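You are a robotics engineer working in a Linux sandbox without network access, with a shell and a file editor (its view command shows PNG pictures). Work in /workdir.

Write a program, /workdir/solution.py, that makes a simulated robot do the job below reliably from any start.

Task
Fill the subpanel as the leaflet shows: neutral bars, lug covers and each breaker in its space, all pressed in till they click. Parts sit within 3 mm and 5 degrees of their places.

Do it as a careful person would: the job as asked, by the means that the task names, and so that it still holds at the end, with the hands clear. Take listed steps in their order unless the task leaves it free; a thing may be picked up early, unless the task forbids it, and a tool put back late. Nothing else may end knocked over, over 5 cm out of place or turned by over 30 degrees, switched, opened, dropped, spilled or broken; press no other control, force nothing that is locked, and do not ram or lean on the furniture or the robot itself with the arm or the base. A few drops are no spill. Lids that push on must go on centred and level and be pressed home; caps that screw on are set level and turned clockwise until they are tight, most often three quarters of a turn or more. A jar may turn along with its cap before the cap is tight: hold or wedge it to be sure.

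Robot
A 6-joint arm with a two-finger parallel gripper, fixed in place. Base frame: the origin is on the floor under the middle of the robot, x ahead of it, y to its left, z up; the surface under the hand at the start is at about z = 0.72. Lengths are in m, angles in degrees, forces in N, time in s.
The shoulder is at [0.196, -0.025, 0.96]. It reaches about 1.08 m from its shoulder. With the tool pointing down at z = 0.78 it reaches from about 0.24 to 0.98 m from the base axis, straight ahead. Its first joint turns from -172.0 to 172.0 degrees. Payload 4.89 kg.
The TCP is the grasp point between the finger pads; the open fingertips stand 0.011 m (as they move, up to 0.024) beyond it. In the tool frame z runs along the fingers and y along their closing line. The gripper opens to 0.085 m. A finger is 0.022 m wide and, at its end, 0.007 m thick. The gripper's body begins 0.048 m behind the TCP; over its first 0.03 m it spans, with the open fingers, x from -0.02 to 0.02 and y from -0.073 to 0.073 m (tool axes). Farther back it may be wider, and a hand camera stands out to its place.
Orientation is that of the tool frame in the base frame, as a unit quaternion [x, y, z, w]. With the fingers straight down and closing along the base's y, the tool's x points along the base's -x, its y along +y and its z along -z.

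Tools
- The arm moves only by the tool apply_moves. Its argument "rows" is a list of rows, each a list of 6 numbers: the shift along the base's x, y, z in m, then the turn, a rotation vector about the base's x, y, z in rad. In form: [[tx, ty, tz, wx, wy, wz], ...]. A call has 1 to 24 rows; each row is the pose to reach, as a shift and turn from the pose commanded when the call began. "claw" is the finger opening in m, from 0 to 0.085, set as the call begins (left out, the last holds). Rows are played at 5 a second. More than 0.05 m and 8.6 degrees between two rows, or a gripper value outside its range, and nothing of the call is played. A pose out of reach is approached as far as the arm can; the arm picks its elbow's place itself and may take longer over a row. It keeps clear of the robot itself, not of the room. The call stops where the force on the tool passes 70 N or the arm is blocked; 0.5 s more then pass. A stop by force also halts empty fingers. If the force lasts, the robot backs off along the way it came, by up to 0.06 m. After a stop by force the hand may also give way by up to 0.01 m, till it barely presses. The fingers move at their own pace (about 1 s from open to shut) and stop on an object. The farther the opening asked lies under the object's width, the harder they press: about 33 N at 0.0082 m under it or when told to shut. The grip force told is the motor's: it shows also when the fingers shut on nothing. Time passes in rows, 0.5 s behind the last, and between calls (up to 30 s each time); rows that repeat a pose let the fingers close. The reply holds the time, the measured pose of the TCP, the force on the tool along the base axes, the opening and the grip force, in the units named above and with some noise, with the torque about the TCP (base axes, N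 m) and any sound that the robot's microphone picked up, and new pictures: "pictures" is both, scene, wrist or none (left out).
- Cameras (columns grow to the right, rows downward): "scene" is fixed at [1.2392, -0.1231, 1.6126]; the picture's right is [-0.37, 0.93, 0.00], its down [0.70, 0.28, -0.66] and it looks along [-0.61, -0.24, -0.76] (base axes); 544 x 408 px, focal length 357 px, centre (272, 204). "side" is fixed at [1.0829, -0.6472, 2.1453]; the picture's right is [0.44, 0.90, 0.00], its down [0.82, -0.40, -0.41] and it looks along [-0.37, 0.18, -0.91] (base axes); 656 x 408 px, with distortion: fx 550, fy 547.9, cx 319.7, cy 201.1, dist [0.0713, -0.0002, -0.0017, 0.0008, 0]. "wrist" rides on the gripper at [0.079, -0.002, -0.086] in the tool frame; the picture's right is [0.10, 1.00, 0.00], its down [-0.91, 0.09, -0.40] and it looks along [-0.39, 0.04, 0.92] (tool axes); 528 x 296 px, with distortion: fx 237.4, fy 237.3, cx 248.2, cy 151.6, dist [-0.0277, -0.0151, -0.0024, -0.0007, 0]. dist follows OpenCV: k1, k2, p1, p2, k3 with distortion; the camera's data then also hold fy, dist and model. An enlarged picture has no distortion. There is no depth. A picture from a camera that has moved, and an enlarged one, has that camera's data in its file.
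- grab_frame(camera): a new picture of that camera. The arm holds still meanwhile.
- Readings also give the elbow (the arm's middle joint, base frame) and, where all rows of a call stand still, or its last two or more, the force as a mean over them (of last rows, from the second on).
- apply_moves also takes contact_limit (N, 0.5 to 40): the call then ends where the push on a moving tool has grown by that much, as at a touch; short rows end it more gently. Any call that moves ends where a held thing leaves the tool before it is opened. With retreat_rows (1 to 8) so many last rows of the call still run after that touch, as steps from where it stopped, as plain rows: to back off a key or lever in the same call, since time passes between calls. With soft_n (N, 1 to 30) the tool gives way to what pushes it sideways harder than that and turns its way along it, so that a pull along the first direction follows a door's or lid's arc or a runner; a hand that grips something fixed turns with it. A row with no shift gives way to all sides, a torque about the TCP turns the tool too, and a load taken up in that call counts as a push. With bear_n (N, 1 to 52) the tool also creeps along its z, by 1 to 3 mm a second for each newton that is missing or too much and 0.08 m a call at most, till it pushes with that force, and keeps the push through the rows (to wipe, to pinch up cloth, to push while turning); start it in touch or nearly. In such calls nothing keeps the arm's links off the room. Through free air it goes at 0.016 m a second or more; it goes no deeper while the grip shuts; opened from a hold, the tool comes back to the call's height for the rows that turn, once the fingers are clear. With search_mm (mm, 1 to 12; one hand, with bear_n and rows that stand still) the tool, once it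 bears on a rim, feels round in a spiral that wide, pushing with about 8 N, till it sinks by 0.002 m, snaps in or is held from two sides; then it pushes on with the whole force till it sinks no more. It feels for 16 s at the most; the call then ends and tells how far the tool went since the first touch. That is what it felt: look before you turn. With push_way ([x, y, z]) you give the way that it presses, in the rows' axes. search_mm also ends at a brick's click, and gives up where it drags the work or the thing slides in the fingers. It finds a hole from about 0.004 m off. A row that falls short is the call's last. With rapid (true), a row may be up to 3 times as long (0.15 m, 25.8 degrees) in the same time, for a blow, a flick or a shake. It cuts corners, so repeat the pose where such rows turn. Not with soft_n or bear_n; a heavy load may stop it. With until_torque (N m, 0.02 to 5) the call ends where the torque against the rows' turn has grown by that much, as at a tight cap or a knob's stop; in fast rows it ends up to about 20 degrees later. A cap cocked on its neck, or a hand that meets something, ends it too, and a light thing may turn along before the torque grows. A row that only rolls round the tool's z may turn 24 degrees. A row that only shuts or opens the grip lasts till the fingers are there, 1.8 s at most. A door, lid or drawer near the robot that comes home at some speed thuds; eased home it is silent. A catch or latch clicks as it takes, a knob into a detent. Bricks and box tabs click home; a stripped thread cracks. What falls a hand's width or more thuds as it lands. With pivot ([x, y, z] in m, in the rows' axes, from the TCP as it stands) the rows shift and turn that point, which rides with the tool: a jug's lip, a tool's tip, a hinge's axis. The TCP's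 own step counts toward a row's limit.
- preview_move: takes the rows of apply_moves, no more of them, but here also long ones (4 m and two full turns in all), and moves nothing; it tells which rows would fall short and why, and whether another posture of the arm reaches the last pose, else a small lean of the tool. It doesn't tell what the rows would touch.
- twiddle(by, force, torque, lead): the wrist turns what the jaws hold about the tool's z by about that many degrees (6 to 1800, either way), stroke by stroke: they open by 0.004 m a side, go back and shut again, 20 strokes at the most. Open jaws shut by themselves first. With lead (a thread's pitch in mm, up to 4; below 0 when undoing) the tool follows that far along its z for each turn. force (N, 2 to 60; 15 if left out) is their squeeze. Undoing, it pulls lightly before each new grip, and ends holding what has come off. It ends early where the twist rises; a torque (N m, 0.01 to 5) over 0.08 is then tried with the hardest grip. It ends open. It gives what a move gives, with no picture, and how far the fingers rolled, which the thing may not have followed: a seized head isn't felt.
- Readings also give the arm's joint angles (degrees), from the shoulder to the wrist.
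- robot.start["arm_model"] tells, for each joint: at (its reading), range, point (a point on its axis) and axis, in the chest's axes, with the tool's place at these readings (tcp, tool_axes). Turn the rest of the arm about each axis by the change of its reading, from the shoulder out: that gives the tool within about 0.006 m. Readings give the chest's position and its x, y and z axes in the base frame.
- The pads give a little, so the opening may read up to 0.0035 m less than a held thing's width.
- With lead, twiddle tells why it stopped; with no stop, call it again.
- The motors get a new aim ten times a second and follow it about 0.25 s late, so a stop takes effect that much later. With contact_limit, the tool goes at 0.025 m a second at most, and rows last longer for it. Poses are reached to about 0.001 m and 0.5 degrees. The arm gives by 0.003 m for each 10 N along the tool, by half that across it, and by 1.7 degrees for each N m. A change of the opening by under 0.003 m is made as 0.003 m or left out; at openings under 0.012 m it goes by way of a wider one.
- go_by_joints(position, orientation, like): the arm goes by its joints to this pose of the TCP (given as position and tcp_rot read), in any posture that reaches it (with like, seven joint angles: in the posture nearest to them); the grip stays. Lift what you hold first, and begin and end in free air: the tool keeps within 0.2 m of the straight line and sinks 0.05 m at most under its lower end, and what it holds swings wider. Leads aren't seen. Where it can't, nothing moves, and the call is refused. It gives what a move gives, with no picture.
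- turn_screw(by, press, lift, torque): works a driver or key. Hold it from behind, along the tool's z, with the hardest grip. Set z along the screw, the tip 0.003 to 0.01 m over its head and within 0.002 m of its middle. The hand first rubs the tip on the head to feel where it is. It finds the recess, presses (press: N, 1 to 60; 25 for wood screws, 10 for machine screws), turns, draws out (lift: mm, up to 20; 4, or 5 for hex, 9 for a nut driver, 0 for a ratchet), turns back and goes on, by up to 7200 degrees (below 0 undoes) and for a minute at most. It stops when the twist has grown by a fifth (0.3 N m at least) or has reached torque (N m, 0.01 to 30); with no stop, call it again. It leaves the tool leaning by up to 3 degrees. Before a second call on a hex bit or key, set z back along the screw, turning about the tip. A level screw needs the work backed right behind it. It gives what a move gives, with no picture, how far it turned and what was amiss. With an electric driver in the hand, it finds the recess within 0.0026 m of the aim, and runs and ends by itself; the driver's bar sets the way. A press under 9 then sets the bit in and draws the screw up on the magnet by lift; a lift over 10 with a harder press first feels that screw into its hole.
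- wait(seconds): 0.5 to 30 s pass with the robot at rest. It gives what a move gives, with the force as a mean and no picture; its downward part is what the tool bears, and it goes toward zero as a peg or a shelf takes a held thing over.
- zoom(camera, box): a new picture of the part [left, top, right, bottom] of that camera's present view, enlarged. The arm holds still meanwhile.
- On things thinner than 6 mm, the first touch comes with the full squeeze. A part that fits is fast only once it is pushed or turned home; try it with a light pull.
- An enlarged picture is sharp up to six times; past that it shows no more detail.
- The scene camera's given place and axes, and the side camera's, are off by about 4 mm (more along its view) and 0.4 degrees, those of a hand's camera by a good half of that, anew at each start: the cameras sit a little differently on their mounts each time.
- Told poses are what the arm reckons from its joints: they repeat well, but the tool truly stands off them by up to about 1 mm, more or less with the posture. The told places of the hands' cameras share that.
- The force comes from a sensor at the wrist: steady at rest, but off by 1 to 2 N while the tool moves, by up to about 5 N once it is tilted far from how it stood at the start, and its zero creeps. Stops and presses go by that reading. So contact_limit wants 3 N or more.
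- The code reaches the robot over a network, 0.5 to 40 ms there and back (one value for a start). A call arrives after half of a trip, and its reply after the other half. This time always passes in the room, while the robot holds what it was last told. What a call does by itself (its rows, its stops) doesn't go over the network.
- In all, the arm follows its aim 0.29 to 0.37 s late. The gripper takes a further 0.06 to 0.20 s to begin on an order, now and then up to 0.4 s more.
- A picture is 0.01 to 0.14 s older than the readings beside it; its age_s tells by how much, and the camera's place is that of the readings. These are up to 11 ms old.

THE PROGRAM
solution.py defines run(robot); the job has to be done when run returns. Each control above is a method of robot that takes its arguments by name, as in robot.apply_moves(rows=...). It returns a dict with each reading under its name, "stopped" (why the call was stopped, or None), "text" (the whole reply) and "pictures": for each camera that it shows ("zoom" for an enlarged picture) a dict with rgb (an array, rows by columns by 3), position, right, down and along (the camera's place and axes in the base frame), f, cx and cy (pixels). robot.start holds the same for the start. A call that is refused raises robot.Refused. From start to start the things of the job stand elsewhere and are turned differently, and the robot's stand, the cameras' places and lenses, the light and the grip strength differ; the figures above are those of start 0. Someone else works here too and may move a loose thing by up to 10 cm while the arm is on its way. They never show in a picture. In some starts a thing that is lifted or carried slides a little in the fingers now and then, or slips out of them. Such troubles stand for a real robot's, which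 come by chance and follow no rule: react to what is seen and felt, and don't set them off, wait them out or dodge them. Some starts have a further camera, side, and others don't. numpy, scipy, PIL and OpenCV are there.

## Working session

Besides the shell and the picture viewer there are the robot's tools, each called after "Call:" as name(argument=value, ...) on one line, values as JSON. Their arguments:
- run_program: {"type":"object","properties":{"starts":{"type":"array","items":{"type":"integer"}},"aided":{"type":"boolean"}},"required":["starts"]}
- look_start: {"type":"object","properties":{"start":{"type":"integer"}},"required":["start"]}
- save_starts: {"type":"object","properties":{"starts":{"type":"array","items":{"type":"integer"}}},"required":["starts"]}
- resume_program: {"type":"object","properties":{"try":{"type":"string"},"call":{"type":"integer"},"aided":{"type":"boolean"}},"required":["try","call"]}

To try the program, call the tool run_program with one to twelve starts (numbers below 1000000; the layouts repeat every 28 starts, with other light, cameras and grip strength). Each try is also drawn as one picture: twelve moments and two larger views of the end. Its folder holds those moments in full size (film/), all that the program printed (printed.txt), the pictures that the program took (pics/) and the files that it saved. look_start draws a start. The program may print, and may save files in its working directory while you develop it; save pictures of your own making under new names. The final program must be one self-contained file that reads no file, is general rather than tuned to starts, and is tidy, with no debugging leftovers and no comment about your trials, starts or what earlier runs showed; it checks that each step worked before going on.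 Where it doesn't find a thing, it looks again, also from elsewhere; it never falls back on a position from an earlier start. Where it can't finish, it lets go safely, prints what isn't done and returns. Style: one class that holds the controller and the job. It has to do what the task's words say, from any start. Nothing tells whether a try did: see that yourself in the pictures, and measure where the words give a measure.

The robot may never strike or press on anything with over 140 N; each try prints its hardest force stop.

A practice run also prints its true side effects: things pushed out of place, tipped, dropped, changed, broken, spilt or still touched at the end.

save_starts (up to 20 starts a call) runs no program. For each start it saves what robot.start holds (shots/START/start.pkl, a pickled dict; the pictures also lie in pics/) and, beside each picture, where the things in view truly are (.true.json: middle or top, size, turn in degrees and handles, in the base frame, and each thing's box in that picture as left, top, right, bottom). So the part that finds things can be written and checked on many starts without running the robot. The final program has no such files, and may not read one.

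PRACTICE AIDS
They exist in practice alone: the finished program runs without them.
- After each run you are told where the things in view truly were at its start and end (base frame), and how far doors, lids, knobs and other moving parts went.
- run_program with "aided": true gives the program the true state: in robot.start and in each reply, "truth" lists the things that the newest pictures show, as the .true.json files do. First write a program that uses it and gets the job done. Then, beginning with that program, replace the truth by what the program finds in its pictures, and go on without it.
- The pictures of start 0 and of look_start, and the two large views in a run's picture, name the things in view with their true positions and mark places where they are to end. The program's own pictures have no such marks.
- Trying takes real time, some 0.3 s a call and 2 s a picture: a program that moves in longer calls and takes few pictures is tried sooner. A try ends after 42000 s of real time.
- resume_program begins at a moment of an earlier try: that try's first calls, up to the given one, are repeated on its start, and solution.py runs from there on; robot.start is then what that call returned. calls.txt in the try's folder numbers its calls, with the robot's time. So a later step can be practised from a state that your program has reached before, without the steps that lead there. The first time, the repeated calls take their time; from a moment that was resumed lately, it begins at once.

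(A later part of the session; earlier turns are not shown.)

Call:
run_program(starts=[60,58,59,70,71,72,73,75,76,78,80,82], aided=true)

```text
start 60: the program ran to its end; ended at 1240 s after 705 calls; force stops 0; side effects: none; picture: runs/023_start60/film.png
truly, at the start (base frame, m): neutral bar middle [0.309, -0.478, 0.737], turned 125.0 degrees; neutral bar middle [0.687, -0.025, 0.74], turned -167.0 degrees; yellow lug cover middle [0.198, -0.567, 0.742], turned -11.0 degrees; yellow lug cover middle [0.587, 0.006, 0.73], turned -114.0 degrees; orange double breaker middle [0.408, -0.536, 0.764], turned -129.0 degrees; red breaker middle [0.327, -0.637, 0.764], turned 51.0 degrees; red breaker middle [0.272, -0.578, 0.743], turned 178.0 degrees; white breaker middle [0.416, -0.739, 0.743], turned -129.0 degrees; blue breaker middle [0.465, -0.64, 0.764], turned -129.0 degrees; blue breaker middle [0.501, -0.595, 0.764], turned 51.0 degrees; red breaker middle [0.798, -0.051, 0.764], turned -129.0 degrees; blue breaker middle [0.799, -0.165, 0.764], turned 133.0 degrees; white breaker middle [0.835, -0.005, 0.764], turned -129.0 degrees; red breaker middle [0.905, -0.093, 0.764], turned -129.0 degrees; blue breaker middle [0.868, -0.138, 0.764], turned -129.0 degrees; green double breaker middle [0.715, -0.078, 0.756], turned -39.0 degrees
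truly, at the end (base frame, m): neutral bar middle [0.706, -0.309, 0.783], turned 51.0 degrees; neutral bar middle [0.596, -0.446, 0.783], turned 51.0 degrees; yellow lug cover middle [0.429, -0.374, 0.781], turned -39.0 degrees; yellow lug cover middle [0.475, -0.317, 0.781], turned 141.0 degrees; orange double breaker middle [0.488, -0.437, 0.786], turned 51.0 degrees; red breaker middle [0.512, -0.409, 0.786], turned 51.0 degrees; red breaker middle [0.635, -0.254, 0.786], turned 51.0 degrees; white breaker middle [0.62, -0.273, 0.786], turned 51.0 degrees; blue breaker middle [0.651, -0.235, 0.787], turned 51.0 degrees; blue breaker middle [0.558, -0.35, 0.786], turned 52.0 degrees; red breaker middle [0.527, -0.39, 0.787], turned 51.0 degrees; blue breaker middle [0.574, -0.331, 0.786], turned 51.0 degrees; white breaker middle [0.543, -0.37, 0.786], turned 51.0 degrees; red breaker middle [0.589, -0.312, 0.786], turned 51.0 degrees; blue breaker middle [0.604, -0.293, 0.787], turned 51.0 degrees; green double breaker middle [0.674, -0.206, 0.786], turned 51.0 degrees
16 clicked

start 58: the program ran to its end; ended at 1297 s after 743 calls; force stops 0; side effects: none; picture: runs/023_start58/film.png
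truly, at the start (base frame, m): neutral bar middle [0.185, -0.674, 0.74], turned 3.0 degrees; neutral bar middle [0.619, -0.291, 0.74], turned -64.0 degrees; yellow lug cover middle [0.078, -0.764, 0.746], turned 168.0 degrees; yellow lug cover middle [0.673, -0.176, 0.746], turned 9.0 degrees; orange double breaker middle [0.236, -0.735, 0.768], turned -141.0 degrees; red breaker middle [0.731, -0.339, 0.768], turned -141.0 degrees; red breaker middle [0.18, -0.78, 0.768], turned -141.0 degrees; white breaker middle [0.191, -0.951, 0.747], turned -128.0 degrees; blue breaker middle [0.828, -0.404, 0.768], turned 39.0 degrees; blue breaker middle [0.138, -0.824, 0.768], turned -142.0 degrees; red breaker middle [0.269, -0.851, 0.768], turned -141.0 degrees; blue breaker middle [0.777, -0.301, 0.768], turned 39.0 degrees; white breaker middle [0.315, -0.814, 0.768], turned -141.0 degrees; red breaker middle [0.734, -0.478, 0.768], turned 39.0 degrees; blue breaker middle [0.781, -0.441, 0.768], turned -141.0 degrees; green double breaker middle [0.675, -0.383, 0.768], turned -141.0 degrees
truly, at the end (base frame, m): neutral bar middle [0.443, -0.687, 0.787], turned -141.0 degrees; neutral bar middle [0.582, -0.575, 0.787], turned -141.0 degrees; yellow lug cover middle [0.292, -0.578, 0.786], turned -141.0 degrees; yellow lug cover middle [0.35, -0.532, 0.786], turned 39.0 degrees; orange double breaker middle [0.337, -0.654, 0.79], turned 39.0 degrees; red breaker middle [0.466, -0.551, 0.79], turned 39.0 degrees; red breaker middle [0.367, -0.63, 0.79], turned 39.0 degrees; white breaker middle [0.505, -0.52, 0.79], turned 39.0 degrees; blue breaker middle [0.485, -0.536, 0.79], turned 38.0 degrees; blue breaker middle [0.426, -0.583, 0.79], turned 38.0 degrees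; red breaker middle [0.524, -0.504, 0.79], turned 38.0 degrees; blue breaker middle [0.544, -0.489, 0.79], turned 39.0 degrees; white breaker middle [0.406, -0.599, 0.79], turned 39.0 degrees; red breaker middle [0.387, -0.615, 0.79], turned 39.0 degrees; blue breaker middle [0.446, -0.567, 0.79], turned 38.0 degrees; green double breaker middle [0.574, -0.465, 0.79], turned 39.0 degrees
16 clicked

start 59: the program did not end by itself; ended at 169 s after 114 calls; force stops 0; side effects: none; picture: runs/023_start59/film.png
truly, at the start (base frame, m): neutral bar middle [0.275, -0.542, 0.735], turned -30.0 degrees; neutral bar middle [0.635, -0.058, 0.732], turned 140.0 degrees; yellow lug cover middle [0.37, -0.774, 0.738], turned -136.0 degrees; yellow lug cover middle [0.733, -0.013, 0.738], turned -57.0 degrees; orange double breaker middle [0.38, -0.588, 0.76], turned -130.0 degrees; red breaker middle [0.479, -0.611, 0.76], turned 46.0 degrees; red breaker middle [0.334, -0.642, 0.76], turned -130.0 degrees; white breaker middle [0.854, -0.194, 0.76], turned 50.0 degrees; blue breaker middle [0.435, -0.694, 0.76], turned -130.0 degrees; blue breaker middle [0.229, -0.677, 0.739], turned -123.0 degrees; red breaker middle [0.892, -0.149, 0.76], turned 50.0 degrees; blue breaker middle [0.397, -0.74, 0.76], turned -130.0 degrees; white breaker middle [0.816, -0.24, 0.76], turned -130.0 degrees; red breaker middle [0.741, 0.088, 0.732], turned 50.0 degrees; blue breaker middle [0.785, -0.104, 0.76], turned 48.0 degrees; green double breaker middle [0.739, -0.159, 0.76], turned -130.0 degrees
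truly, at the end (base frame, m): neutral bar middle [0.275, -0.542, 0.735], turned -30.0 degrees; neutral bar middle [0.635, -0.058, 0.732], turned 140.0 degrees; yellow lug cover middle [0.37, -0.774, 0.738], turned -136.0 degrees; yellow lug cover middle [0.733, -0.013, 0.738], turned -57.0 degrees; orange double breaker middle [0.38, -0.588, 0.76], turned -130.0 degrees; red breaker middle [0.479, -0.611, 0.76], turned 46.0 degrees; red breaker middle [0.334, -0.642, 0.76], turned -130.0 degrees; white breaker middle [0.854, -0.194, 0.76], turned 50.0 degrees; blue breaker middle [0.435, -0.694, 0.76], turned -130.0 degrees; blue breaker middle [0.229, -0.677, 0.739], turned -124.0 degrees; red breaker middle [0.892, -0.149, 0.76], turned 50.0 degrees; blue breaker middle [0.397, -0.74, 0.76], turned -130.0 degrees; white breaker middle [0.816, -0.24, 0.76], turned -130.0 degrees; red breaker middle [0.741, 0.088, 0.732], turned 50.0 degrees; blue breaker middle [0.785, -0.104, 0.76], turned 48.0 degrees; green double breaker middle [0.739, -0.159, 0.76], turned -130.0 degrees

start 70: the program ran to its end; ended at 1103 s after 635 calls; force stops 0; side effects: none; picture: runs/023_start70/film.png
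truly, at the start (base frame, m): neutral bar middle [0.187, -0.657, 0.745], turned -120.0 degrees; neutral bar middle [0.678, -0.299, 0.748], turned -135.0 degrees; yellow lug cover middle [0.119, -0.717, 0.75], turned 162.0 degrees; yellow lug cover middle [0.637, -0.291, 0.75], turned 76.0 degrees; orange double breaker middle [0.304, -0.737, 0.771], turned -142.0 degrees; red breaker middle [0.377, -0.811, 0.771], turned -142.0 degrees; red breaker middle [0.68, -0.347, 0.771], turned -41.0 degrees; white breaker middle [0.207, -0.812, 0.771], turned 38.0 degrees; blue breaker middle [0.334, -0.845, 0.771], turned -142.0 degrees; blue breaker middle [0.817, -0.468, 0.771], turned -142.0 degrees; red breaker middle [0.29, -0.88, 0.771], turned 38.0 degrees; blue breaker middle [0.251, -0.778, 0.771], turned 38.0 degrees; white breaker middle [0.753, -0.179, 0.746], turned 42.0 degrees; red breaker middle [0.815, -0.337, 0.771], turned -142.0 degrees; blue breaker middle [0.773, -0.502, 0.771], turned 38.0 degrees; green double breaker middle [0.718, -0.413, 0.771], turned -142.0 degrees
truly, at the end (base frame, m): neutral bar middle [0.629, -0.591, 0.789], turned -142.0 degrees; neutral bar middle [0.498, -0.694, 0.789], turned 38.0 degrees; yellow lug cover middle [0.358, -0.591, 0.787], turned -142.0 degrees; yellow lug cover middle [0.413, -0.548, 0.787], turned 38.0 degrees; orange double breaker middle [0.399, -0.663, 0.792], turned 38.0 degrees; red breaker middle [0.52, -0.568, 0.792], turned 38.0 degrees; red breaker middle [0.427, -0.641, 0.791], turned 38.0 degrees; white breaker middle [0.464, -0.612, 0.792], turned 38.0 degrees; blue breaker middle [0.594, -0.51, 0.792], turned 38.0 degrees; blue breaker middle [0.539, -0.554, 0.792], turned 38.0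 degrees; red breaker middle [0.576, -0.525, 0.792], turned 38.0 degrees; blue breaker middle [0.483, -0.597, 0.792], turned 38.0 degrees; white breaker middle [0.557, -0.54, 0.793], turned 38.0 degrees; red breaker middle [0.446, -0.626, 0.792], turned 38.0 degrees; blue breaker middle [0.502, -0.583, 0.792], turned 38.0 degrees; green double breaker middle [0.622, -0.488, 0.793], turned 38.0 degrees
16 clicked

start 71: the program did not end by itself; ended at 102 s after 70 calls; force stops 0; side effects: none; picture: runs/023_start71/film.png
truly, at the start (base frame, m): neutral bar middle [0.232, -0.551, 0.747], turned 15.0 degrees; neutral bar middle [0.637, -0.143, 0.747], turned 135.0 degrees; yellow lug cover middle [0.163, -0.631, 0.75], turned -152.0 degrees; yellow lug cover middle [0.589, -0.15, 0.75], turned 152.0 degrees; orange double breaker middle [0.334, -0.604, 0.771], turned -134.0 degrees; red breaker middle [0.458, -0.709, 0.751], turned -51.0 degrees; red breaker middle [0.287, -0.653, 0.771], turned -134.0 degrees; white breaker middle [0.324, -0.805, 0.751], turned -125.0 degrees; blue breaker middle [0.38, -0.71, 0.771], turned -132.0 degrees; blue breaker middle [0.247, -0.694, 0.771], turned -134.0 degrees; red breaker middle [0.815, -0.258, 0.771], turned -134.0 degrees; blue breaker middle [0.775, -0.299, 0.771], turned -134.0 degrees; white breaker middle [0.823, -0.359, 0.744], turned -44.0 degrees; red breaker middle [0.794, -0.126, 0.771], turned -134.0 degrees; blue breaker middle [0.754, -0.167, 0.771], turned -134.0 degrees; green double breaker middle [0.707, -0.216, 0.771], turned -134.0 degrees
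truly, at the end (base frame, m): neutral bar middle [0.232, -0.551, 0.747], turned 15.0 degrees; neutral bar middle [0.637, -0.143, 0.747], turned 135.0 degrees; yellow lug cover middle [0.163, -0.631, 0.75], turned -152.0 degrees; yellow lug cover middle [0.589, -0.15, 0.75], turned 152.0 degrees; orange double breaker middle [0.334, -0.604, 0.771], turned -134.0 degrees; red breaker middle [0.458, -0.709, 0.751], turned -51.0 degrees; red breaker middle [0.287, -0.653, 0.771], turned -134.0 degrees; white breaker middle [0.324, -0.805, 0.751], turned -124.0 degrees; blue breaker middle [0.38, -0.71, 0.771], turned -132.0 degrees; blue breaker middle [0.247, -0.694, 0.771], turned -134.0 degrees; red breaker middle [0.815, -0.258, 0.771], turned -134.0 degrees; blue breaker middle [0.775, -0.299, 0.771], turned -134.0 degrees; white breaker middle [0.823, -0.359, 0.744], turned -44.0 degrees; red breaker middle [0.794, -0.126, 0.771], turned -134.0 degrees; blue breaker middle [0.754, -0.167, 0.771], turned -134.0 degrees; green double breaker middle [0.707, -0.216, 0.771], turned -134.0 degrees

start 72: the program ran to its end; ended at 2551 s after 1277 calls; force stops 0; side effects: none; picture: runs/023_start72/film.png
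truly, at the start (base frame, m): neutral bar middle [0.283, -0.607, 0.736], turned 80.0 degrees; neutral bar middle [0.71, -0.267, 0.733], turned 84.0 degrees; yellow lug cover middle [0.169, -0.681, 0.738], turned -33.0 degrees; yellow lug cover middle [0.731, -0.188, 0.738], turned -65.0 degrees; orange double breaker middle [0.759, -0.355, 0.759], turned 40.0 degrees; red breaker middle [0.901, -0.371, 0.759], turned 40.0 degrees; red breaker middle [0.816, -0.442, 0.759], turned 40.0 degrees; white breaker middle [0.349, -0.835, 0.759], turned -140.0 degrees; blue breaker middle [0.275, -0.884, 0.732], turned -140.0 degrees; blue breaker middle [0.202, -0.732, 0.739], turned -141.0 degrees; red breaker middle [0.859, -0.407, 0.759], turned -140.0 degrees; blue breaker middle [0.852, -0.277, 0.759], turned -140.0 degrees; white breaker middle [0.81, -0.312, 0.759], turned -140.0 degrees; red breaker middle [0.307, -0.735, 0.759], turned 40.0 degrees; blue breaker middle [0.434, -0.763, 0.759], turned 40.0 degrees; green double breaker middle [0.358, -0.692, 0.759], turned 40.0 degrees
truly, at the end (base frame, m): neutral bar middle [0.536, -0.625, 0.737], turned 41.0 degrees; neutral bar middle [0.55, -0.642, 0.777], turned 40.0 degrees; yellow lug cover middle [0.407, -0.545, 0.775], turned -50.0 degrees; yellow lug cover middle [0.46, -0.5, 0.775], turned -50.0 degrees; orange double breaker middle [0.451, -0.615, 0.78], turned 40.0 degrees; red breaker middle [0.621, -0.471, 0.78], turned 40.0 degrees; red breaker middle [0.496, -0.577, 0.78], turned 40.0 degrees; white breaker middle [0.603, -0.486, 0.78], turned 40.0 degrees; blue breaker middle [0.639, -0.456, 0.78], turned 39.0 degrees; blue breaker middle [0.585, -0.501, 0.78], turned 40.0 degrees; red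 breaker middle [0.568, -0.516, 0.78], turned 40.0 degrees; blue breaker middle [0.55, -0.531, 0.78], turned 40.0 degrees; white breaker middle [0.513, -0.562, 0.78], turned 40.0 degrees; red breaker middle [0.478, -0.592, 0.78], turned 40.0 degrees; blue breaker middle [0.532, -0.546, 0.78], turned 40.0 degrees; green double breaker middle [0.666, -0.434, 0.78], turned 40.0 degrees
15 clicked

start 73: the program ran to its end; ended at 1156 s after 675 calls; force stops 0; side effects: none; picture: runs/023_start73/film.png
truly, at the start (base frame, m): neutral bar middle [0.329, -0.574, 0.736], turned -101.0 degrees; neutral bar middle [0.723, -0.168, 0.736], turned -49.0 degrees; yellow lug cover middle [0.254, -0.692, 0.741], turned 20.0 degrees; yellow lug cover middle [0.792, -0.076, 0.741], turned -161.0 degrees; orange double breaker middle [0.789, -0.244, 0.763], turned -131.0 degrees; red breaker middle [0.9, -0.281, 0.763], turned 49.0 degrees; red breaker middle [0.862, -0.325, 0.763], turned -133.0 degrees; white breaker middle [0.423, -0.85, 0.742], turned -118.0 degrees; blue breaker middle [0.518, -0.714, 0.763], turned 49.0 degrees; blue breaker middle [0.479, -0.758, 0.763], turned -133.0 degrees; red breaker middle [0.344, -0.748, 0.763], turned 49.0 degrees; blue breaker middle [0.352, -0.631, 0.763], turned -50.0 degrees; white breaker middle [0.938, -0.238, 0.763], turned -131.0 degrees; red breaker middle [0.789, -0.024, 0.741], turned 49.0 degrees; blue breaker middle [0.835, -0.192, 0.763], turned -131.0 degrees; green double breaker middle [0.428, -0.652, 0.763], turned -131.0 degrees
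truly, at the end (base frame, m): neutral bar middle [0.618, -0.572, 0.781], turned 49.0 degrees; neutral bar middle [0.733, -0.443, 0.781], turned -131.0 degrees; yellow lug cover middle [0.457, -0.494, 0.78], turned 48.0 degrees; yellow lug cover middle [0.504, -0.439, 0.78], turned -131.0 degrees; orange double breaker middle [0.512, -0.559, 0.784], turned 49.0 degrees; red breaker middle [0.666, -0.384, 0.785], turned 49.0 degrees; red breaker middle [0.552, -0.513, 0.785], turned 49.0 degrees; white breaker middle [0.65, -0.403, 0.785], turned 49.0 degrees; blue breaker middle [0.584, -0.477, 0.785], turned 49.0 degrees; blue breaker middle [0.682, -0.366, 0.785], turned 49.0 degrees; red breaker middle [0.536, -0.531, 0.784], turned 49.0 degrees; blue breaker middle [0.601, -0.458, 0.785], turned 49.0 degrees; white breaker middle [0.568, -0.495, 0.785], turned 49.0 degrees; red breaker middle [0.617, -0.44, 0.785], turned 49.0 degrees; blue breaker middle [0.634, -0.421, 0.785], turned 49.0 degrees; green double breaker middle [0.706, -0.339, 0.784], turned 49.0 degrees
16 clicked

start 75: the program ran to its end; ended at 1067 s after 673 calls; force stops 3, the hardest at 71 N; side effects: none; picture: runs/023_start75/film.png
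truly, at the start (base frame, m): neutral bar middle [0.161, -0.678, 0.749], turned -168.0 degrees; neutral bar middle [0.641, -0.252, 0.752], turned -49.0 degrees; yellow lug cover middle [0.082, -0.705, 0.754], turned -49.0 degrees; yellow lug cover middle [0.736, -0.126, 0.74], turned 119.0 degrees; orange double breaker middle [0.688, -0.356, 0.776], turned -141.0 degrees; red breaker middle [0.348, -0.769, 0.776], turned -141.0 degrees; red breaker middle [0.304, -0.805, 0.776], turned 39.0 degrees; white breaker middle [0.741, -0.312, 0.776], turned 39.0 degrees; blue breaker middle [0.218, -0.738, 0.776], turned 39.0 degrees; blue breaker middle [0.745, -0.446, 0.776], turned 39.0 degrees; red breaker middle [0.789, -0.41, 0.776], turned 40.0 degrees; blue breaker middle [0.785, -0.276, 0.776], turned -141.0 degrees; white breaker middle [0.174, -0.774, 0.776], turned 39.0 degrees; red breaker middle [0.834, -0.374, 0.776], turned -141.0 degrees; blue breaker middle [0.259, -0.841, 0.776], turned 39.0 degrees; green double breaker middle [0.271, -0.695, 0.776], turned -141.0 degrees
truly, at the end (base frame, m): neutral bar middle [0.601, -0.539, 0.794], turned -141.0 degrees; neutral bar middle [0.469, -0.647, 0.794], turned -141.0 degrees; yellow lug cover middle [0.324, -0.545, 0.793], turned 39.0 degrees; yellow lug cover middle [0.379, -0.5, 0.793], turned 39.0 degrees; orange double breaker middle [0.368, -0.617, 0.797], turned 39.0 degrees; red breaker middle [0.396, -0.594, 0.797], turned 39.0 degrees; red breaker middle [0.414, -0.579, 0.797], turned 39.0 degrees; white breaker middle [0.527, -0.488, 0.797], turned 39.0 degrees; blue breaker middle [0.452, -0.548, 0.797], turned 39.0 degrees; blue breaker middle [0.47, -0.533, 0.797], turned 39.0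 degrees; red breaker middle [0.489, -0.518, 0.797], turned 39.0 degrees; blue breaker middle [0.508, -0.503, 0.797], turned 39.0 degrees; white breaker middle [0.433, -0.564, 0.797], turned 39.0 degrees; red breaker middle [0.545, -0.472, 0.797], turned 39.0 degrees; blue breaker middle [0.564, -0.457, 0.797], turned 40.0 degrees; green double breaker middle [0.592, -0.434, 0.797], turned 39.0 degrees
16 clicked

start 76: the program ran to its end; ended at 1196 s after 705 calls; force stops 0; side effects: none; picture: runs/023_start76/film.png
truly, at the start (base frame, m): neutral bar middle [0.17, -0.596, 0.739], turned -137.0 degrees; neutral bar middle [0.597, -0.171, 0.739], turned -2.0 degrees; yellow lug cover middle [0.087, -0.655, 0.741], turned -173.0 degrees; yellow lug cover middle [0.749, -0.075, 0.728], turned -26.0 degrees; orange double breaker middle [0.667, -0.269, 0.764], turned 43.0 degrees; red breaker middle [0.206, -0.706, 0.764], turned -137.0 degrees; red breaker middle [0.163, -0.747, 0.764], turned 43.0 degrees; white breaker middle [0.209, -0.828, 0.742], turned -132.0 degrees; blue breaker middle [0.301, -0.77, 0.764], turned -137.0 degrees; blue breaker middle [0.344, -0.729, 0.764], turned 43.0 degrees; red breaker middle [0.778, -0.318, 0.764], turned -137.0 degrees; blue breaker middle [0.735, -0.359, 0.764], turned -137.0 degrees; white breaker middle [0.821, -0.277, 0.764], turned -137.0 degrees; red breaker middle [0.664, -0.012, 0.735], turned 86.0 degrees; blue breaker middle [0.719, -0.22, 0.764], turned -137.0 degrees; green double breaker middle [0.258, -0.657, 0.764], turned 43.0 degrees
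truly, at the end (base frame, m): neutral bar middle [0.461, -0.591, 0.783], turned -137.0 degrees; neutral bar middle [0.591, -0.468, 0.783], turned -137.0 degrees; yellow lug cover middle [0.302, -0.495, 0.781], turned -136.0 degrees; yellow lug cover middle [0.356, -0.444, 0.781], turned 43.0 degrees; orange double breaker middle [0.353, -0.567, 0.786], turned 44.0 degrees; red breaker middle [0.38, -0.541, 0.786], turned 43.0 degrees; red breaker middle [0.527, -0.402, 0.786], turned 44.0 degrees; white breaker middle [0.509, -0.42, 0.786], turned 44.0 degrees; blue breaker middle [0.545, -0.385, 0.786], turned 44.0 degrees; blue breaker middle [0.435, -0.489, 0.786], turned 43.0 degrees; red breaker middle [0.399, -0.524, 0.786], turned 43.0 degrees; blue breaker middle [0.454, -0.472, 0.786], turned 44.0 degrees; white breaker middle [0.417, -0.507, 0.786], turned 44.0 degrees; red breaker middle [0.472, -0.455, 0.786], turned 43.0 degrees; blue breaker middle [0.49, -0.437, 0.786], turned 43.0 degrees; green double breaker middle [0.573, -0.359, 0.787], turned 44.0 degrees
16 clicked

start 78: the program ran to its end; ended at 1296 s after 748 calls; force stops 0; side effects: none; picture: runs/023_start78/film.png
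truly, at the start (base frame, m): neutral bar middle [0.16, -0.624, 0.747], turned 109.0 degrees; neutral bar middle [0.642, -0.162, 0.75], turned 92.0 degrees; yellow lug cover middle [0.255, -0.824, 0.752], turned 95.0 degrees; yellow lug cover middle [0.617, -0.061, 0.739], turned -112.0 degrees; orange double breaker middle [0.298, -0.652, 0.774], turned -135.0 degrees; red breaker middle [0.342, -0.764, 0.774], turned -135.0 degrees; red breaker middle [0.3, -0.806, 0.774], turned -135.0 degrees; white breaker middle [0.247, -0.702, 0.774], turned -135.0 degrees; blue breaker middle [0.749, -0.208, 0.774], turned 45.0 degrees; blue breaker middle [0.204, -0.744, 0.774], turned -135.0 degrees; red breaker middle [0.809, -0.305, 0.774], turned -135.0 degrees; blue breaker middle [0.767, -0.346, 0.774], turned -135.0 degrees; white breaker middle [0.852, -0.263, 0.774], turned -135.0 degrees; red breaker middle [0.791, -0.166, 0.774], turned -135.0 degrees; blue breaker middle [0.385, -0.722, 0.774], turned 45.0 degrees; green double breaker middle [0.698, -0.258, 0.774], turned 45.0 degrees
truly, at the end (base frame, m): neutral bar middle [0.626, -0.458, 0.793], turned 45.0 degrees; neutral bar middle [0.498, -0.583, 0.793], turned 44.0 degrees; yellow lug cover middle [0.391, -0.439, 0.792], turned -45.0 degrees; yellow lug cover middle [0.338, -0.491, 0.792], turned -135.0 degrees; orange double breaker middle [0.39, -0.562, 0.796], turned 45.0 degrees; red breaker middle [0.417, -0.535, 0.796], turned 45.0 degrees; red breaker middle [0.561, -0.394, 0.796], turned 45.0 degrees; white breaker middle [0.453, -0.5, 0.796], turned 44.0 degrees; blue breaker middle [0.525, -0.429, 0.796], turned 45.0 degrees; blue breaker middle [0.579, -0.376, 0.796], turned 45.0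 degrees; red breaker middle [0.435, -0.517, 0.796], turned 45.0 degrees; blue breaker middle [0.489, -0.464, 0.796], turned 45.0 degrees; white breaker middle [0.543, -0.411, 0.796], turned 45.0 degrees; red breaker middle [0.507, -0.447, 0.796], turned 45.0 degrees; blue breaker middle [0.471, -0.482, 0.796], turned 45.0 degrees; green double breaker middle [0.606, -0.349, 0.797], turned 45.0 degrees
16 clicked

start 80: the program ran to its end; ended at 1414 s after 763 calls; force stops 0; side effects: none; picture: runs/023_start80/film.png
truly, at the start (base frame, m): neutral bar middle [0.196, -0.68, 0.749], turned 48.0 degrees; neutral bar middle [0.599, -0.234, 0.749], turned -43.0 degrees; yellow lug cover middle [0.164, -0.645, 0.754], turned -87.0 degrees; yellow lug cover middle [0.702, -0.071, 0.742], turned 178.0 degrees; orange double breaker middle [0.666, -0.328, 0.777], turned -137.0 degrees; red breaker middle [0.205, -0.755, 0.777], turned -137.0 degrees; red breaker middle [0.298, -0.82, 0.777], turned 43.0 degrees; white breaker middle [0.341, -0.78, 0.777], turned -137.0 degrees; blue breaker middle [0.818, -0.338, 0.777], turned 43.0 degrees; blue breaker middle [0.087, -0.782, 0.752], turned -137.0 degrees; red breaker middle [0.732, -0.418, 0.777], turned -137.0 degrees; blue breaker middle [0.255, -0.86, 0.777], turned 43.0 degrees; white breaker middle [0.775, -0.378, 0.777], turned 43.0 degrees; red breaker middle [0.761, -0.24, 0.777], turned -137.0 degrees; blue breaker middle [0.718, -0.28, 0.777], turned -137.0 degrees; green double breaker middle [0.257, -0.707, 0.777], turned -137.0 degrees
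truly, at the end (base frame, m): neutral bar middle [0.589, -0.524, 0.795], turned 43.0 degrees; neutral bar middle [0.458, -0.645, 0.795], turned 43.0 degrees; yellow lug cover middle [0.302, -0.548, 0.794], turned -47.0 degrees; yellow lug cover middle [0.356, -0.498, 0.794], turned -137.0 degrees; orange double breaker middle [0.352, -0.62, 0.798], turned 43.0 degrees; red breaker middle [0.379, -0.595, 0.799], turned 43.0 degrees; red breaker middle [0.526, -0.459, 0.799], turned 43.0 degrees; white breaker middle [0.507, -0.476, 0.799], turned 43.0 degrees; blue breaker middle [0.452, -0.527, 0.799], turned 43.0 degrees; blue breaker middle [0.489, -0.493, 0.798], turned 43.0 degrees; red breaker middle [0.397, -0.578, 0.799], turned 43.0 degrees; blue breaker middle [0.544, -0.442, 0.798], turned 43.0 degrees; white breaker middle [0.416, -0.561, 0.799], turned 43.0 degrees; red breaker middle [0.471, -0.51, 0.799], turned 43.0 degrees; blue breaker middle [0.434, -0.544, 0.799], turned 43.0 degrees; green double breaker middle [0.572, -0.416, 0.799], turned 43.0 degrees
16 clicked

start 82: the program ran to its end; ended at 1222 s after 738 calls; force stops 2, the hardest at 70 N; side effects: none; picture: runs/023_start82/film.png
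truly, at the start (base frame, m): neutral bar middle [0.36, -0.603, 0.747], turned -124.0 degrees; neutral bar middle [0.742, -0.057, 0.749], turned 122.0 degrees; yellow lug cover middle [0.298, -0.659, 0.752], turned 134.0 degrees; yellow lug cover middle [0.722, 0.026, 0.752], turned 111.0 degrees; orange double breaker middle [0.457, -0.581, 0.774], turned -128.0 degrees; red breaker middle [0.376, -0.684, 0.774], turned -128.0 degrees; red breaker middle [0.413, -0.637, 0.774], turned -128.0 degrees; white breaker middle [0.552, -0.639, 0.774], turned -128.0 degrees; blue breaker middle [0.449, -0.788, 0.753], turned -121.0 degrees; blue breaker middle [0.479, -0.733, 0.774], turned -128.0 degrees; red breaker middle [0.953, -0.127, 0.774], turned -128.0 degrees; blue breaker middle [0.88, -0.22, 0.774], turned -128.0 degrees; white breaker middle [0.844, -0.086, 0.774], turned -128.0 degrees; red breaker middle [0.79, 0.066, 0.753], turned 52.0 degrees; blue breaker middle [0.916, -0.173, 0.774], turned -128.0 degrees; green double breaker middle [0.801, -0.142, 0.774], turned -128.0 degrees
truly, at the end (base frame, m): neutral bar middle [0.755, -0.348, 0.793], turned -128.0 degrees; neutral bar middle [0.645, -0.487, 0.793], turned 52.0 degrees; yellow lug cover middle [0.475, -0.416, 0.791], turned 142.0 degrees; yellow lug cover middle [0.521, -0.358, 0.791], turned 52.0 degrees; orange double breaker middle [0.536, -0.48, 0.796], turned 52.0 degrees; red breaker middle [0.575, -0.43, 0.796], turned 52.0 degrees; red breaker middle [0.559, -0.45, 0.796], turned 52.0 degrees; white breaker middle [0.59, -0.41, 0.796], turned 52.0 degrees; blue breaker middle [0.698, -0.273, 0.796], turned 52.0 degrees; blue breaker middle [0.621, -0.371, 0.796], turned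 52.0 degrees; red breaker middle [0.637, -0.351, 0.796], turned 52.0 degrees; blue breaker middle [0.606, -0.391, 0.796], turned 52.0 degrees; white breaker middle [0.668, -0.312, 0.796], turned 52.0 degrees; red breaker middle [0.683, -0.293, 0.796], turned 52.0 degrees; blue breaker middle [0.652, -0.332, 0.796], turned 52.0 degrees; green double breaker middle [0.722, -0.243, 0.796], turned 52.0 degrees
16 clicked
```

```bash
cd /workdir; for s in 59 71; do echo == $s; ls -la runs/023_start$s | head -30; tail -5 runs/023_start$s/printed.txt; tail -4 runs/023_start$s/calls.txt; tail -5 runs/023_start$s/log.txt; done; dmesg 2>/dev/null | tail -10; free -m; df -h /tmp; du -sh /tmp/* 2>/dev/null | sort -h | tail
```

```text
== 59
total 22312
drwxr-xr-x  4 agent agent     4096 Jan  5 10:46 .
drwxr-xr-x 72 agent agent     4096 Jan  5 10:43 ..
-rw-r--r--  1 agent agent     2027 Jan  1  1970 calls.txt
drwxr-xr-x  2 agent agent     4096 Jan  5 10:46 film
-rw-r--r--  1 agent agent  1673056 Jan  1  1970 film.png
-rw-r--r--  1 agent agent        0 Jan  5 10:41 fits.pkl
-rw-r--r--  1 agent agent      162 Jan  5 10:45 log.txt
drwxr-xr-x  2 agent agent     4096 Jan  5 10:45 pics
-rw-r--r--  1 agent agent        0 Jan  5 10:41 printed.txt
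-rw-r--r--  1 agent agent    18777 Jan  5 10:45 snaps.pkl
-rw-r--r--  1 agent agent   120283 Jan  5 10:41 solution.py
-rw-r--r--  1 agent agent  3904094 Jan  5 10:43 state.pkl
-rw-r--r--  1 agent agent 17088804 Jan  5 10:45 views.pkl
111 168.6 s zoom
112 168.6 s zoom
113 168.7 s zoom
114 168.7 s zoom
[108s c39 v22] scale 0.989 bbccorrwbbrbwrbg
[215s c76 v49] inspect 8 parts of 16 ba^1@29,14 re^0@47,15
[225s c83 v52] inspect 8 parts of 16 ba^1@29,14 re^0@46,15
== 71
total 17036
drwxr-xr-x  4 agent agent     4096 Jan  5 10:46 .
drwxr-xr-x 72 agent agent     4096 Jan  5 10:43 ..
-rw-r--r--  1 agent agent     1210 Jan  1  1970 calls.txt
drwxr-xr-x  2 agent agent     4096 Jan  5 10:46 film
-rw-r--r--  1 agent agent  1643185 Jan  1  1970 film.png
-rw-r--r--  1 agent agent        0 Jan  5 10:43 fits.pkl
-rw-r--r--  1 agent agent       44 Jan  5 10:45 log.txt
drwxr-xr-x  2 agent agent     4096 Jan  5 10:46 pics
-rw-r--r--  1 agent agent        0 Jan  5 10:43 printed.txt
-rw-r--r--  1 agent agent        0 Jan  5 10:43 snaps.pkl
-rw-r--r--  1 agent agent   120283 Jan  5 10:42 solution.py
-rw-r--r--  1 agent agent  3904094 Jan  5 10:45 state.pkl
-rw-r--r--  1 agent agent 11738043 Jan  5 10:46 views.pkl
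67 101.9 s zoom
68 102.0 s zoom
69 102.0 s zoom
70 102.0 s zoom
[161s c39 v22] scale 0.949 bbccorrwbbrbwrbg
               total        used        free      shared  buff/cache   available
Mem:            3983         384        3187          13         658        3599
Swap:              0           0           0
Filesystem      Size  Used Avail Use% Mounted on
/dev/vda        252G  9.1G   73G  12% /
136K	/tmp/mock2
136K	/tmp/mock24
136K	/tmp/mock5
144K	/tmp/mock25
148K	/tmp/mock9
172K	/tmp/D.pkl
256K	/tmp/dev_015
292K	/tmp/dev_bak6
4.6M	/tmp/cs.pkl
51M	/tmp/bars.pkl
```

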